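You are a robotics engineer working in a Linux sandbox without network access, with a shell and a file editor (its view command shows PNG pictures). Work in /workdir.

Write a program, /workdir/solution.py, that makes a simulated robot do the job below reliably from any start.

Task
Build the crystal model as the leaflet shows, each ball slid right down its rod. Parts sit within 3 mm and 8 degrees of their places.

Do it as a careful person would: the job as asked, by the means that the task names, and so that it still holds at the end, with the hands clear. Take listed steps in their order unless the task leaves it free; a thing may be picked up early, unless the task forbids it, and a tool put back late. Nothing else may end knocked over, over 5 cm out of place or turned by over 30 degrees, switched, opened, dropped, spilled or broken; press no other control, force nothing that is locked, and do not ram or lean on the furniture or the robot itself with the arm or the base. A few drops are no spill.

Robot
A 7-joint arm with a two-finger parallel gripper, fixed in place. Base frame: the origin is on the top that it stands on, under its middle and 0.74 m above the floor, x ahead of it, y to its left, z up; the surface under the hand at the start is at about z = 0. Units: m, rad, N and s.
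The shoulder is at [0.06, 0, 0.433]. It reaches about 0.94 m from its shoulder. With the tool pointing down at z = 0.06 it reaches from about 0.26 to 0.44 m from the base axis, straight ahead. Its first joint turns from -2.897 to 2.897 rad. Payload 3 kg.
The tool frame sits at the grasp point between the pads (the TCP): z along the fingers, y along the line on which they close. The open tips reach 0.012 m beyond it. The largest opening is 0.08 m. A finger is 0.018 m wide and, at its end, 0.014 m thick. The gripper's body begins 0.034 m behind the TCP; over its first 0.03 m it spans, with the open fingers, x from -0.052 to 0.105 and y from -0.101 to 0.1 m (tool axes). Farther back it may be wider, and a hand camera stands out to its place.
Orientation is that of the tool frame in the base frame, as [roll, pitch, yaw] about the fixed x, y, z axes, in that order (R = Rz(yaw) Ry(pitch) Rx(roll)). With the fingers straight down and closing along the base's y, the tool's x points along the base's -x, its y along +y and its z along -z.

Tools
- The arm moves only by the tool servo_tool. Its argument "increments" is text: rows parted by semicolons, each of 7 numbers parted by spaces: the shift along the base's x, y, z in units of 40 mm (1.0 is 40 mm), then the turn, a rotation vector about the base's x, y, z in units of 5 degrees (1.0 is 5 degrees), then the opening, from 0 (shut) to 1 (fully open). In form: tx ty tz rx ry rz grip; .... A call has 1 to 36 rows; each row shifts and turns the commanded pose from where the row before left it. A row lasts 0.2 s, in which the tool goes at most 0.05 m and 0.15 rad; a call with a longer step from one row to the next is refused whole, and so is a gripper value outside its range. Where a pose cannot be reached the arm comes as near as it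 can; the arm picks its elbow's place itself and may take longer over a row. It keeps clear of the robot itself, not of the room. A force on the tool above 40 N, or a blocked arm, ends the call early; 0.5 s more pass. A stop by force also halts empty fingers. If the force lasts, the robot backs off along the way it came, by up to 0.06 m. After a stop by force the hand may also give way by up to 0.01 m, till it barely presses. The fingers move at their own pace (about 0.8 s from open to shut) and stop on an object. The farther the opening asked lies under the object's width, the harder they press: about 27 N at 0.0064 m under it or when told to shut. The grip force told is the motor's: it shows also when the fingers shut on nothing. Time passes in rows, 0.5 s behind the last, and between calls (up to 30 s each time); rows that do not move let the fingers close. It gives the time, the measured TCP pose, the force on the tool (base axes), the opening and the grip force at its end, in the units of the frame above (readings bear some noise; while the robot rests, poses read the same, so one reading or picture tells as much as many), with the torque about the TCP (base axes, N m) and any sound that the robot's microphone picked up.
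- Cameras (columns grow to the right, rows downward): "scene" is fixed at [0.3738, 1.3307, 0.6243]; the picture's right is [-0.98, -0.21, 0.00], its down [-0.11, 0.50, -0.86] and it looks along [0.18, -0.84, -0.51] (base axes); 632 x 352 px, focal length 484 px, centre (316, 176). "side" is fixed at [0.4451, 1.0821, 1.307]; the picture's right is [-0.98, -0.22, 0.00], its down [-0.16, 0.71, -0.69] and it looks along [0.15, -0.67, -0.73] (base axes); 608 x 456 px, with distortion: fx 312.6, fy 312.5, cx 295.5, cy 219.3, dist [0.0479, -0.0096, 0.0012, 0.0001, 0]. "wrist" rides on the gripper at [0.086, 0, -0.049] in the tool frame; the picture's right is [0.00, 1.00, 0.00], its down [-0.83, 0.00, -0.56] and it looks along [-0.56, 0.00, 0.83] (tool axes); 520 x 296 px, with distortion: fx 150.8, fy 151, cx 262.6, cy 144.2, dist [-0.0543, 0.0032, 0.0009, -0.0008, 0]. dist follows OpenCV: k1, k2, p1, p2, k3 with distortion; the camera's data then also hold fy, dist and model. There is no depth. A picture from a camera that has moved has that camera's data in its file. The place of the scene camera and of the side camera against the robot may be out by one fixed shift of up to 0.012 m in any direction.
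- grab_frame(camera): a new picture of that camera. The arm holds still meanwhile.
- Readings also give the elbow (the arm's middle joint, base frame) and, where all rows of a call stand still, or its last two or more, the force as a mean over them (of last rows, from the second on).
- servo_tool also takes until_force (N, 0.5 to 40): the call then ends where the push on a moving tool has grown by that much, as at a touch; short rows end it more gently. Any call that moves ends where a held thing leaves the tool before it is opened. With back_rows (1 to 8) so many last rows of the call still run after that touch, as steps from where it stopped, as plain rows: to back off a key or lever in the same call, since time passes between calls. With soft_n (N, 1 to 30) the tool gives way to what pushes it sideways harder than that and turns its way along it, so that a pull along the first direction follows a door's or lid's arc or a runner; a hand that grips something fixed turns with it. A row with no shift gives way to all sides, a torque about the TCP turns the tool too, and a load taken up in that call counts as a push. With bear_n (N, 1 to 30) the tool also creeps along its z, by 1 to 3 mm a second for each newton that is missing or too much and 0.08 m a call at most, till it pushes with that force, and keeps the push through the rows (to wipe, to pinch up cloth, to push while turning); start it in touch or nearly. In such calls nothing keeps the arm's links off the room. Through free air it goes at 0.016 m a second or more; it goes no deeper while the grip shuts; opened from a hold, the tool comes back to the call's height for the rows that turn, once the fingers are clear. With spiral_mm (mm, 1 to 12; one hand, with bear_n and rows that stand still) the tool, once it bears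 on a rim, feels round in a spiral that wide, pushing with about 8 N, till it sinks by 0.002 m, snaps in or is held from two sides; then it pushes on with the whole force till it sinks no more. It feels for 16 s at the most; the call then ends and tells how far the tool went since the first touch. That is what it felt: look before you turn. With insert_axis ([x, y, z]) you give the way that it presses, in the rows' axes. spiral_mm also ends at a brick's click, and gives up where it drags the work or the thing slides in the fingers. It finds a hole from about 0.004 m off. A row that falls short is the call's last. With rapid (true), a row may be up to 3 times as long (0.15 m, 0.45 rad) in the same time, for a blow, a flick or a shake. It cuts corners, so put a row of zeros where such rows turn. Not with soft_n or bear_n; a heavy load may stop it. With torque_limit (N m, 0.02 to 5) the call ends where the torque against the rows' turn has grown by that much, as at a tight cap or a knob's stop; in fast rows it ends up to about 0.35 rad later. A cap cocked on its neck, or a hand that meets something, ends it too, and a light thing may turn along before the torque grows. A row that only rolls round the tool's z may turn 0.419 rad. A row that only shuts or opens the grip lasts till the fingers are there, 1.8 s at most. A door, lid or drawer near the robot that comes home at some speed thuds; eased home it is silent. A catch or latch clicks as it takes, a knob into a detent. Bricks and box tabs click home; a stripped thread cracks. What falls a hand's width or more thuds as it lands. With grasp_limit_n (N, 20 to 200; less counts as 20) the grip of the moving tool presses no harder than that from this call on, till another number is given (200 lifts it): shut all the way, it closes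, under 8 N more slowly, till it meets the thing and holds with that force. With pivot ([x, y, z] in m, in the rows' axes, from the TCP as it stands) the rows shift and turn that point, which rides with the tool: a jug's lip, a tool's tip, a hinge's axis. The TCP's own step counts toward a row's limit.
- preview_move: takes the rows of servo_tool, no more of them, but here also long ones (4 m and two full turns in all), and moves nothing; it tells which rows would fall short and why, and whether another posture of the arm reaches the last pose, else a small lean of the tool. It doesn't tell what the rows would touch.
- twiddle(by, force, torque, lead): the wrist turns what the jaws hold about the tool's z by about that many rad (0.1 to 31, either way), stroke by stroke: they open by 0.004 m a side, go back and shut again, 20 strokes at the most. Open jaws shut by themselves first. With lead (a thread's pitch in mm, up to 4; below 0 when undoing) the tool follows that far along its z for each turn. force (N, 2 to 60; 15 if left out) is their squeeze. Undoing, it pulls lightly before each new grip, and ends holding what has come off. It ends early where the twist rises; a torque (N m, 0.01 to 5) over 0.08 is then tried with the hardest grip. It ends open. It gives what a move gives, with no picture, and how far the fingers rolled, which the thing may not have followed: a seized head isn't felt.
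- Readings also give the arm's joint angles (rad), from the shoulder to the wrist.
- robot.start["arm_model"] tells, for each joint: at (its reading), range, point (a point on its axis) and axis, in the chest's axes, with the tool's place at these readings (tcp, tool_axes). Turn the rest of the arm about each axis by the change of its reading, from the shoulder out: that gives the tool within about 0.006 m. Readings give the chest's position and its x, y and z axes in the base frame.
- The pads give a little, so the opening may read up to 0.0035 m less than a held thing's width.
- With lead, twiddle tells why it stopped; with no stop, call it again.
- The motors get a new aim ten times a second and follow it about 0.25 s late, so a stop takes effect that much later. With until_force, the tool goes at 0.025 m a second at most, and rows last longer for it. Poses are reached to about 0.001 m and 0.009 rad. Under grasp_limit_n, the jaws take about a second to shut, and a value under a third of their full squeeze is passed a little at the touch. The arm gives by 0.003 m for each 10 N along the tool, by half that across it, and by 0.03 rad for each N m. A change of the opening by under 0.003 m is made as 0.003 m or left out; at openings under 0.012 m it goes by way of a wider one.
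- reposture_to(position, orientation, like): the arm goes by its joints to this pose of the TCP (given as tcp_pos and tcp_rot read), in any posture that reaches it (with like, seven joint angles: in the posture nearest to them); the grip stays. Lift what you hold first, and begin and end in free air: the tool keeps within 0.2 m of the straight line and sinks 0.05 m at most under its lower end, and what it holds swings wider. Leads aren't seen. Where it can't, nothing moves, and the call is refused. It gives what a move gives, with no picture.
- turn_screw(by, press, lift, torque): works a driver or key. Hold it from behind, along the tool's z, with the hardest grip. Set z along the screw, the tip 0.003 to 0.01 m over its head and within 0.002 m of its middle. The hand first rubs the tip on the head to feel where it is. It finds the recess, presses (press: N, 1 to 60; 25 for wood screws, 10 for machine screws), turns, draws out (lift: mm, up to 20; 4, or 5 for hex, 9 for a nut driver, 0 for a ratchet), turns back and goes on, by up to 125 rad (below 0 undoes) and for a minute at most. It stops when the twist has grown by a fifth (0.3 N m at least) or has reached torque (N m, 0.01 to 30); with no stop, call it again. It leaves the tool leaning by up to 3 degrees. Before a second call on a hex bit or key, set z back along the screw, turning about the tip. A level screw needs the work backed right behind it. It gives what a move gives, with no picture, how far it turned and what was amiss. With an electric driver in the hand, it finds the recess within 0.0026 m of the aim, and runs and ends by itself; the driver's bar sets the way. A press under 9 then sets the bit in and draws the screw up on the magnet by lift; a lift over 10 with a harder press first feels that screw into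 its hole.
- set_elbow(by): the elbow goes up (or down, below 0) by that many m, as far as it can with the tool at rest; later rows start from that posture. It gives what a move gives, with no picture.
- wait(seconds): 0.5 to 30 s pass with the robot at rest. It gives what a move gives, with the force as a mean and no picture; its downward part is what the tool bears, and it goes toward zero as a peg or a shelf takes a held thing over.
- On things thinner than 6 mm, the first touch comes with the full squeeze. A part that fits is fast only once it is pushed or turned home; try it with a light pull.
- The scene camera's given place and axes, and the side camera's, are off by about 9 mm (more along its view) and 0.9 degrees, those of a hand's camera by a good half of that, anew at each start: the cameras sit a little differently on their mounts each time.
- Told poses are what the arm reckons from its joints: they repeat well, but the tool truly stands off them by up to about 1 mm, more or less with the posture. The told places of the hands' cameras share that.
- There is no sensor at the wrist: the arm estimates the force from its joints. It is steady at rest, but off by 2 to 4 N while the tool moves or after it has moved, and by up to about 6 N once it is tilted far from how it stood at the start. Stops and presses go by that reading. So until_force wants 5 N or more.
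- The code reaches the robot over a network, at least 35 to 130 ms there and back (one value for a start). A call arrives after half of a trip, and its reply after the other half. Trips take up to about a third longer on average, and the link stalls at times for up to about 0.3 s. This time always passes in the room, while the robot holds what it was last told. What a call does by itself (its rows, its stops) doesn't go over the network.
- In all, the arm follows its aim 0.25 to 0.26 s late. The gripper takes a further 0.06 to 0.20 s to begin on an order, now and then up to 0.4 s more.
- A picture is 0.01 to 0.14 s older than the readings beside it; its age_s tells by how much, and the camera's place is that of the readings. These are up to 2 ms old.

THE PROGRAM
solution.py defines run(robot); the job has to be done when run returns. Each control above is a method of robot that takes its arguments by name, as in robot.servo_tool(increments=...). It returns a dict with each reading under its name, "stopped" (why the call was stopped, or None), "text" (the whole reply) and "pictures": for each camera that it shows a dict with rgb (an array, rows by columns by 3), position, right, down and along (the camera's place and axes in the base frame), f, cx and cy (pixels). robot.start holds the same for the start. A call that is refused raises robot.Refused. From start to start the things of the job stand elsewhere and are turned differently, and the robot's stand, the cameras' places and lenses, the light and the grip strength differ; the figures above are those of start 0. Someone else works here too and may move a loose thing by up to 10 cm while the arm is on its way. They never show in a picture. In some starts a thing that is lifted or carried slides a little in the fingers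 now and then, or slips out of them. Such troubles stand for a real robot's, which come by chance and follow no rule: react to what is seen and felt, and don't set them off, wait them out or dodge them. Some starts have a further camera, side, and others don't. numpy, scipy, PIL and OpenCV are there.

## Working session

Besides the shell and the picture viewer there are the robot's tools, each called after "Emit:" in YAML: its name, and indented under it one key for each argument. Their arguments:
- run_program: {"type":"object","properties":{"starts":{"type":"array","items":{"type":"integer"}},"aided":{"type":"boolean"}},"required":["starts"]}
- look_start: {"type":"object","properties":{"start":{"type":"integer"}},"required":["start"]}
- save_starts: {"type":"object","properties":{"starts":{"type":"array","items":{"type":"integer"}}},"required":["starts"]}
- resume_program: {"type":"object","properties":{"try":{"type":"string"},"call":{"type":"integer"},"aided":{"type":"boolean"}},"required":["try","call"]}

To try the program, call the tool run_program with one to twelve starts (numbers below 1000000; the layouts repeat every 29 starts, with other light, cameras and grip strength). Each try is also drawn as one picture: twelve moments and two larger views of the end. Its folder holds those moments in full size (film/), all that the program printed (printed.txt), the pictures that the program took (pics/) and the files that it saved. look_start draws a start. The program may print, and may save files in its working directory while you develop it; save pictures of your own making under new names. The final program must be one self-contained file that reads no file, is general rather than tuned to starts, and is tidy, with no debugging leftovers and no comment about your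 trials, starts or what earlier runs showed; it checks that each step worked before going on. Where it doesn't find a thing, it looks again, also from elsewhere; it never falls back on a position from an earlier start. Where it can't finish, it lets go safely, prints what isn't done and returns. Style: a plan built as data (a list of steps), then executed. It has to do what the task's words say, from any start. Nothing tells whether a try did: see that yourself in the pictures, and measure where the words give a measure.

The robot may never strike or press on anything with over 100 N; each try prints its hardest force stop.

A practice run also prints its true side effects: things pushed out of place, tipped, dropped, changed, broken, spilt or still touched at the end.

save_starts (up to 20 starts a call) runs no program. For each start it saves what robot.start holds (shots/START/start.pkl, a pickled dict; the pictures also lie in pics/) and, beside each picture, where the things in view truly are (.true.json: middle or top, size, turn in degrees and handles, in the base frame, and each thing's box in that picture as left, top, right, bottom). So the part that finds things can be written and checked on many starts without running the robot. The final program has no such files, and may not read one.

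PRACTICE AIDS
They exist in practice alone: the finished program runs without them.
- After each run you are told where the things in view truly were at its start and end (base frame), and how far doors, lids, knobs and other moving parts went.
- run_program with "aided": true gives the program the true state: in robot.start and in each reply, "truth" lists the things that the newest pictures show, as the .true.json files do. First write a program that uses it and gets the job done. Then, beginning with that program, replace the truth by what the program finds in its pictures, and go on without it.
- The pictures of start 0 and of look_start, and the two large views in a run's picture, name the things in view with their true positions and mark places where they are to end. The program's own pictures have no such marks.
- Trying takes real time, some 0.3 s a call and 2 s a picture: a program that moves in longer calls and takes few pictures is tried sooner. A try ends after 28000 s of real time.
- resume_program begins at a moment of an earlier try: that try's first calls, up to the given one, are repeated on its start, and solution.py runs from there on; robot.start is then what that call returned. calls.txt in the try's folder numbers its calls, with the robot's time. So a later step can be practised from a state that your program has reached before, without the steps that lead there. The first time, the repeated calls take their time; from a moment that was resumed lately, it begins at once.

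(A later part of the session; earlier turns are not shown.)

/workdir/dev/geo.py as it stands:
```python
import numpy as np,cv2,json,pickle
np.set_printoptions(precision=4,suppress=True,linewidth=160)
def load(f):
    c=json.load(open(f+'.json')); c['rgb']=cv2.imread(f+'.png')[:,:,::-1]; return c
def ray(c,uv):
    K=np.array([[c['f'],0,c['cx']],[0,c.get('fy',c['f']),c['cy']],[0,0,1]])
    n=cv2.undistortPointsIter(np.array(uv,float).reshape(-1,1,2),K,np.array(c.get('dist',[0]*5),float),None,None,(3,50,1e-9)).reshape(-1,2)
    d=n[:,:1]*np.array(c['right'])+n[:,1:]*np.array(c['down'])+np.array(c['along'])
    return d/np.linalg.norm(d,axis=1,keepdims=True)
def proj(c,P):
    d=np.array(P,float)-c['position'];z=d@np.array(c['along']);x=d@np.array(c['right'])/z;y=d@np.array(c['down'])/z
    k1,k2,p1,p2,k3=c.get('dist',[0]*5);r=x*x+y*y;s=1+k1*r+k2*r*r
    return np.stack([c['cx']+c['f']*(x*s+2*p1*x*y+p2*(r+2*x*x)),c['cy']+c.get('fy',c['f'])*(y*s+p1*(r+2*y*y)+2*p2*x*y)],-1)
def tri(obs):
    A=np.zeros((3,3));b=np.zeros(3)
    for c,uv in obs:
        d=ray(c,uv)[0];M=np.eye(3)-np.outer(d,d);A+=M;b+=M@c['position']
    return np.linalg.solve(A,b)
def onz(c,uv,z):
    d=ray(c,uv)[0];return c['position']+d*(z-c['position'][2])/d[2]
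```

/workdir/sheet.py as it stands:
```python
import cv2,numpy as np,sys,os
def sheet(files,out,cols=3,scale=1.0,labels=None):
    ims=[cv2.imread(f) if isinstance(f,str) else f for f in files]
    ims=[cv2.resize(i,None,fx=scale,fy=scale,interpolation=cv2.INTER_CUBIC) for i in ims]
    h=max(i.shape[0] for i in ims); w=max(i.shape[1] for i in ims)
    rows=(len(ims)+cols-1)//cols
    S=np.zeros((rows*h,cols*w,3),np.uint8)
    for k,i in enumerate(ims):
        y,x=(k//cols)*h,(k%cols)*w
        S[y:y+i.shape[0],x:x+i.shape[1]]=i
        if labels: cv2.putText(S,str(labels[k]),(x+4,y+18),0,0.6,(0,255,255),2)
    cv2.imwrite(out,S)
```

Emit:
run_program:
  starts: [0,2,13,24,9,23]
  aided: true

```text
start 0: the program ran to its end; ended at 39 s after 24 calls; force stops 0; side effects: none; picture: runs/005_start0/film.png
truly, at the start (base frame, m): crystal model base middle [0.557, 0.416, 0.088], turned 162.0 degrees; long-stemmed green ball middle [0.795, 0.175, 0.063], turned 129.0 degrees; plain green ball middle [0.846, 0.216, 0.025], turned 129.0 degrees; long-stemmed green ball middle [0.758, 0.22, 0.063], turned 129.0 degrees; plain green ball middle [0.81, 0.262, 0.025], turned 129.0 degrees; long-stemmed green ball middle [0.722, 0.266, 0.063], turned 129.0 degrees; plain green ball middle [0.774, 0.307, 0.025], turned 129.0 degrees; long-stemmed green ball middle [0.686, 0.311, 0.063], turned 129.0 degrees; plain green ball middle [0.738, 0.352, 0.025], turned 129.0 degrees; red ball middle [0.457, 0.547, 0.021], turned 135.0 degrees; red ball middle [0.375, 0.629, 0.021], turned 135.0 degrees; red ball middle [0.259, 0.7, 0.013], turned 29.0 degrees; red ball middle [0.504, 0.593, 0.021], turned 135.0 degrees; red ball middle [0.463,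 0.634, 0.021], turned 135.0 degrees; red ball middle [0.422, 0.675, 0.021], turned 135.0 degrees; two-stemmed blue ball middle [0.416, 0.588, 0.05], turned 135.0 degrees
truly, at the end (base frame, m): crystal model base middle [0.557, 0.416, 0.088], turned 162.0 degrees; long-stemmed green ball middle [0.795, 0.175, 0.063], turned 129.0 degrees; plain green ball middle [0.846, 0.216, 0.025], turned 129.0 degrees; long-stemmed green ball middle [0.758, 0.22, 0.063], turned 129.0 degrees; plain green ball middle [0.81, 0.262, 0.025], turned 129.0 degrees; long-stemmed green ball middle [0.722, 0.266, 0.063], turned 129.0 degrees; plain green ball middle [0.774, 0.307, 0.025], turned 129.0 degrees; long-stemmed green ball middle [0.686, 0.311, 0.063], turned 129.0 degrees; plain green ball middle [0.738, 0.352, 0.025], turned 129.0 degrees; red ball middle [0.457, 0.547, 0.021], turned 135.0 degrees; red ball middle [0.375, 0.629, 0.021], turned 135.0 degrees; red ball middle [0.259, 0.7, 0.013], turned 29.0 degrees; red ball middle [0.504, 0.593, 0.021], turned 135.0 degrees; red ball middle [0.463, 0.634, 0.021], turned 135.0 degrees; red ball middle [0.422, 0.675, 0.021], turned 135.0 degrees; two-stemmed blue ball middle [0.416, 0.588, 0.05], turned 135.0 degrees

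start 2: the program ran to its end; ended at 39 s after 24 calls; force stops 0; side effects: none; picture: runs/005_start2/film.png
truly, at the start (base frame, m): crystal model base middle [0.666, 0.097, 0.088], turned -103.0 degrees; long-stemmed green ball middle [0.706, -0.238, 0.063], turned 95.0 degrees; plain green ball middle [0.772, -0.232, 0.025], turned 95.0 degrees; long-stemmed green ball middle [0.701, -0.18, 0.063], turned 95.0 degrees; plain green ball middle [0.767, -0.174, 0.025], turned 95.0 degrees; long-stemmed green ball middle [0.696, -0.122, 0.063], turned 95.0 degrees; plain green ball middle [0.761, -0.116, 0.025], turned 95.0 degrees; long-stemmed green ball middle [0.69, -0.065, 0.063], turned 95.0 degrees; plain green ball middle [0.756, -0.058, 0.025], turned 95.0 degrees; red ball middle [0.632, 0.28, 0.013], turned -163.0 degrees; red ball middle [0.687, 0.368, 0.021], turned 115.0 degrees; red ball middle [0.639, 0.456, 0.013], turned -33.0 degrees; red ball middle [0.776, 0.263, 0.021], turned 90.0 degrees; red ball middle [0.776, 0.321, 0.021], turned 90.0 degrees; red ball middle [0.776, 0.379, 0.021], turned 90.0 degrees; two-stemmed blue ball middle [0.71, 0.321, 0.05], turned 90.0 degrees
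truly, at the end (base frame, m): crystal model base middle [0.666, 0.097, 0.088], turned -103.0 degrees; long-stemmed green ball middle [0.706, -0.238, 0.063], turned 95.0 degrees; plain green ball middle [0.772, -0.232, 0.025], turned 95.0 degrees; long-stemmed green ball middle [0.701, -0.18, 0.063], turned 95.0 degrees; plain green ball middle [0.767, -0.174, 0.025], turned 95.0 degrees; long-stemmed green ball middle [0.696, -0.122, 0.063], turned 95.0 degrees; plain green ball middle [0.761, -0.116, 0.025], turned 95.0 degrees; long-stemmed green ball middle [0.69, -0.065, 0.063], turned 95.0 degrees; plain green ball middle [0.756, -0.058, 0.025], turned 95.0 degrees; red ball middle [0.632, 0.28, 0.013], turned -163.0 degrees; red ball middle [0.687, 0.368, 0.021], turned 115.0 degrees; red ball middle [0.639, 0.456, 0.013], turned -33.0 degrees; red ball middle [0.776, 0.263, 0.021], turned 90.0 degrees; red ball middle [0.776, 0.321, 0.021], turned 90.0 degrees; red ball middle [0.776, 0.379, 0.021], turned 90.0 degrees; two-stemmed blue ball middle [0.71, 0.321, 0.05], turned 90.0 degrees

start 13: the program ran to its end; ended at 40 s after 24 calls; force stops 0; side effects: none; picture: runs/005_start13/film.png
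truly, at the start (base frame, m): crystal model base middle [0.47, 0.484, 0.088], turned -49.0 degrees; long-stemmed green ball middle [0.74, 0.264, 0.063], turned 135.0 degrees; plain green ball middle [0.829, 0.252, 0.017], turned -169.0 degrees; long-stemmed green ball middle [0.699, 0.305, 0.063], turned 135.0 degrees; plain green ball middle [0.746, 0.351, 0.025], turned 135.0 degrees; long-stemmed green ball middle [0.658, 0.346, 0.063], turned 135.0 degrees; plain green ball middle [0.705, 0.392, 0.025], turned 135.0 degrees; long-stemmed green ball middle [0.617, 0.387, 0.063], turned 135.0 degrees; plain green ball middle [0.664, 0.433, 0.025], turned 135.0 degrees; red ball middle [0.388, 0.59, 0.021], turned 173.0 degrees; red ball middle [0.323, 0.708, 0.021], turned -178.0 degrees; red ball middle [0.183, 0.761, 0.013], turned -159.0 degrees; red ball middle [0.46, 0.72, 0.013], turned 42.0 degrees; red ball middle [0.392, 0.705, 0.021], turned 135.0 degrees; red ball middle [0.309, 0.769, 0.021], turned 75.0 degrees; two-stemmed blue ball middle [0.358, 0.668, 0.05], turned -131.0 degrees
truly, at the end (base frame, m): crystal model base middle [0.47, 0.484, 0.088], turned -49.0 degrees; long-stemmed green ball middle [0.74, 0.264, 0.063], turned 135.0 degrees; plain green ball middle [0.829, 0.252, 0.017], turned -169.0 degrees; long-stemmed green ball middle [0.699, 0.305, 0.063], turned 135.0 degrees; plain green ball middle [0.746, 0.351, 0.025], turned 135.0 degrees; long-stemmed green ball middle [0.658, 0.346, 0.063], turned 135.0 degrees; plain green ball middle [0.705, 0.392, 0.025], turned 135.0 degrees; long-stemmed green ball middle [0.617, 0.387, 0.063], turned 135.0 degrees; plain green ball middle [0.664, 0.433, 0.025], turned 135.0 degrees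; red ball middle [0.388, 0.59, 0.021], turned 173.0 degrees; red ball middle [0.323, 0.708, 0.021], turned -178.0 degrees; red ball middle [0.183, 0.761, 0.013], turned -159.0 degrees; red ball middle [0.46, 0.72, 0.013], turned 42.0 degrees; red ball middle [0.392, 0.705, 0.021], turned 135.0 degrees; red ball middle [0.309, 0.769, 0.021], turned 75.0 degrees; two-stemmed blue ball middle [0.358, 0.668, 0.05], turned -131.0 degrees

start 24: the program ran to its end; ended at 39 s after 24 calls; force stops 0; side effects: none; picture: runs/005_start24/film.png
truly, at the start (base frame, m): crystal model base middle [0.705, 0.091, 0.088], turned -86.0 degrees; long-stemmed green ball middle [0.699, -0.264, 0.063], turned 90.0 degrees; plain green ball middle [0.765, -0.264, 0.025], turned 90.0 degrees; long-stemmed green ball middle [0.699, -0.206, 0.063], turned 90.0 degrees; plain green ball middle [0.765, -0.206, 0.025], turned 90.0 degrees; long-stemmed green ball middle [0.7, -0.148, 0.063], turned 90.0 degrees; plain green ball middle [0.766, -0.148, 0.025], turned 90.0 degrees; long-stemmed green ball middle [0.7, -0.09, 0.063], turned 90.0 degrees; plain green ball middle [0.768, -0.07, 0.025], turned -148.0 degrees; red ball middle [0.713, 0.26, 0.021], turned 92.0 degrees; red ball middle [0.71, 0.376, 0.021], turned 92.0 degrees; red ball middle [0.652, 0.519, 0.014], turned -102.0 degrees; red ball middle [0.779, 0.261, 0.021], turned 92.0 degrees; red ball middle [0.778, 0.319, 0.021], turned 92.0 degrees; red ball middle [0.752, 0.434, 0.021], turned -173.0 degrees; two-stemmed blue ball middle [0.712, 0.318, 0.05], turned 92.0 degrees
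truly, at the end (base frame, m): crystal model base middle [0.705, 0.091, 0.088], turned -86.0 degrees; long-stemmed green ball middle [0.699, -0.264, 0.063], turned 90.0 degrees; plain green ball middle [0.765, -0.264, 0.025], turned 90.0 degrees; long-stemmed green ball middle [0.699, -0.206, 0.063], turned 90.0 degrees; plain green ball middle [0.765, -0.206, 0.025], turned 90.0 degrees; long-stemmed green ball middle [0.7, -0.148, 0.063], turned 90.0 degrees; plain green ball middle [0.766, -0.148, 0.025], turned 90.0 degrees; long-stemmed green ball middle [0.7, -0.09, 0.063], turned 90.0 degrees; plain green ball middle [0.768, -0.07, 0.025], turned -148.0 degrees; red ball middle [0.713, 0.26, 0.021], turned 92.0 degrees; red ball middle [0.71, 0.376, 0.021], turned 92.0 degrees; red ball middle [0.652, 0.519, 0.014], turned -102.0 degrees; red ball middle [0.779, 0.261, 0.021], turned 92.0 degrees; red ball middle [0.778, 0.319, 0.021], turned 92.0 degrees; red ball middle [0.752, 0.434, 0.021], turned -173.0 degrees; two-stemmed blue ball middle [0.712, 0.318, 0.05], turned 92.0 degrees

start 9: the program ran to its end; ended at 38 s after 24 calls; force stops 0; side effects: none; picture: runs/005_start9/film.png
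truly, at the start (base frame, m): crystal model base middle [0.628, -0.387, 0.088], turned 37.0 degrees; long-stemmed green ball middle [0.344, -0.63, 0.063], turned 38.0 degrees; plain green ball middle [0.385, -0.682, 0.025], turned 38.0 degrees; long-stemmed green ball middle [0.39, -0.595, 0.063], turned 38.0 degrees; plain green ball middle [0.43, -0.647, 0.025], turned 38.0 degrees; long-stemmed green ball middle [0.436, -0.559, 0.063], turned 38.0 degrees; plain green ball middle [0.476, -0.611, 0.025], turned 38.0 degrees; long-stemmed green ball middle [0.481, -0.523, 0.063], turned 38.0 degrees; plain green ball middle [0.568, -0.536, 0.017], turned -166.0 degrees; red ball middle [0.723, -0.281, 0.021], turned 45.0 degrees; red ball middle [0.803, -0.216, 0.021], turned 68.0 degrees; red ball middle [0.852, -0.102, 0.013], turned 98.0 degrees; red ball middle [0.77, -0.327, 0.021], turned 45.0 degrees; red ball middle [0.811, -0.286, 0.021], turned 45.0 degrees; red ball middle [0.852, -0.245, 0.021], turned 45.0 degrees; two-stemmed blue ball middle [0.764, -0.24, 0.05], turned 45.0 degrees
truly, at the end (base frame, m): crystal model base middle [0.628, -0.387, 0.088], turned 37.0 degrees; long-stemmed green ball middle [0.344, -0.63, 0.063], turned 38.0 degrees; plain green ball middle [0.385, -0.682, 0.025], turned 38.0 degrees; long-stemmed green ball middle [0.39, -0.595, 0.063], turned 38.0 degrees; plain green ball middle [0.43, -0.647, 0.025], turned 38.0 degrees; long-stemmed green ball middle [0.436, -0.559, 0.063], turned 38.0 degrees; plain green ball middle [0.476, -0.611, 0.025], turned 38.0 degrees; long-stemmed green ball middle [0.481, -0.523, 0.063], turned 38.0 degrees; plain green ball middle [0.568, -0.536, 0.017], turned -166.0 degrees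; red ball middle [0.723, -0.281, 0.021], turned 45.0 degrees; red ball middle [0.803, -0.216, 0.021], turned 68.0 degrees; red ball middle [0.852, -0.102, 0.013], turned 98.0 degrees; red ball middle [0.77, -0.327, 0.021], turned 45.0 degrees; red ball middle [0.811, -0.286, 0.021], turned 45.0 degrees; red ball middle [0.852, -0.245, 0.021], turned 45.0 degrees; two-stemmed blue ball middle [0.764, -0.24, 0.05], turned 45.0 degrees

start 23: the program ran to its end; ended at 37 s after 24 calls; force stops 0; side effects: none; picture: runs/005_start23/film.png
truly, at the start (base frame, m): crystal model base middle [0.633, 0.168, 0.088], turned -167.0 degrees; long-stemmed green ball middle [0.722, -0.231, 0.055], turned -141.0 degrees; plain green ball middle [0.761, -0.186, 0.025], turned 89.0 degrees; long-stemmed green ball middle [0.696, -0.128, 0.063], turned 89.0 degrees; plain green ball middle [0.762, -0.128, 0.025], turned 89.0 degrees; long-stemmed green ball middle [0.697, -0.07, 0.063], turned 89.0 degrees; plain green ball middle [0.763, -0.07, 0.025], turned 89.0 degrees; long-stemmed green ball middle [0.697, -0.012, 0.063], turned 89.0 degrees; plain green ball middle [0.76, 0.012, 0.025], turned 38.0 degrees; red ball middle [0.71, 0.313, 0.021], turned 90.0 degrees; red ball middle [0.71, 0.429, 0.021], turned 90.0 degrees; red ball middle [0.643, 0.515, 0.014], turned -46.0 degrees; red ball middle [0.776, 0.313, 0.021], turned 90.0 degrees; red ball middle [0.776, 0.371, 0.021], turned 90.0 degrees; red ball middle [0.756, 0.454, 0.021], turned -170.0 degrees; two-stemmed blue ball middle [0.71, 0.371, 0.05], turned 90.0 degrees
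truly, at the end (base frame, m): crystal model base middle [0.633, 0.168, 0.088], turned -167.0 degrees; long-stemmed green ball middle [0.722, -0.231, 0.055], turned -141.0 degrees; plain green ball middle [0.761, -0.186, 0.025], turned 89.0 degrees; long-stemmed green ball middle [0.696, -0.128, 0.063], turned 89.0 degrees; plain green ball middle [0.762, -0.128, 0.025], turned 89.0 degrees; long-stemmed green ball middle [0.697, -0.07, 0.063], turned 89.0 degrees; plain green ball middle [0.763, -0.07, 0.025], turned 89.0 degrees; long-stemmed green ball middle [0.697, -0.012, 0.063], turned 89.0 degrees; plain green ball middle [0.76, 0.012, 0.025], turned 38.0 degrees; red ball middle [0.71, 0.313, 0.021], turned 90.0 degrees; red ball middle [0.71, 0.429, 0.021], turned 90.0 degrees; red ball middle [0.643, 0.515, 0.014], turned -46.0 degrees; red ball middle [0.776, 0.313, 0.021], turned 90.0 degrees; red ball middle [0.776, 0.371, 0.021], turned 90.0 degrees; red ball middle [0.756, 0.454, 0.021], turned -170.0 degrees; two-stemmed blue ball middle [0.71, 0.371, 0.05], turned 90.0 degrees
```

```bash
cd /workdir; python3 -c "
from sheet import *
import glob
f=sorted(glob.glob('runs/005_start13/pics/*wrist.png'))
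sheet(f[:12],'pics/a.png',cols=3,scale=1.25,labels=[x[-13:-10] for x in f])
import sys;sys.path.insert(0,'dev')
from geo import *
ims=[];lab=[]
for s in (0,2,13,24,9,23):
    L=pickle.load(open(f'runs/005_start{s}/log.pkl','rb'))
    c=L[3]['r']['pictures']['wrist']; ims.append(c['rgb'][:,:,::-1]);lab.append(s)
    print(s,[(np.array(l['arm']['joint angles'])[[2,6]]).round(1).tolist() for l in L])
sheet(ims,'pics/b.png',cols=3,scale=1.25,labels=lab)
"
```

```text
0 [[0.1, 1.2], [-0.2, -0.0], [-0.1, -3.2], [0.1, -3.4], [-0.6, -1.8], [-0.6, -2.1], [0.1, -3.4], [0.0, -3.1], [-0.8, -1.8], [-0.9, -0.6], [-0.3, -3.5]]
2 [[0.0, 0.6], [-0.2, 0.0], [-0.2, -3.2], [0.1, -3.4], [-0.7, -1.9], [-0.7, -2.1], [0.1, -3.4], [0.0, -3.1], [-0.9, -1.8], [-1.0, -0.6], [-0.3, -3.5]]
13 [[0.2, 1.4], [-0.2, -0.0], [-0.0, -3.2], [0.2, -3.4], [-0.6, -1.8], [-0.6, -2.1], [0.1, -3.4], [0.0, -3.1], [-0.8, -1.8], [-0.9, -0.6], [-0.3, -3.5]]
24 [[-0.7, -0.2], [-0.5, -0.0], [-0.4, -3.3], [0.1, -3.4], [-0.7, -1.9], [-0.7, -2.1], [0.1, -3.5], [0.0, -3.1], [-0.8, -1.8], [-0.9, -0.6], [-0.3, -3.5]]
9 [[0.6, -0.3], [0.4, 0.0], [0.3, -3.0], [0.5, -3.1], [-0.2, -1.6], [-0.3, -1.9], [0.2, -3.1], [0.1, -2.9], [-0.5, -1.6], [-0.6, -0.4], [0.0, -3.3]]
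23 [[0.0, 0.2], [0.1, 0.0], [0.1, -3.1], [0.3, -3.3], [-0.4, -1.7], [-0.5, -2.0], [0.1, -3.3], [0.0, -3.1], [-0.9, -1.8], [-1.0, -0.7], [-0.4, -3.6]]
```

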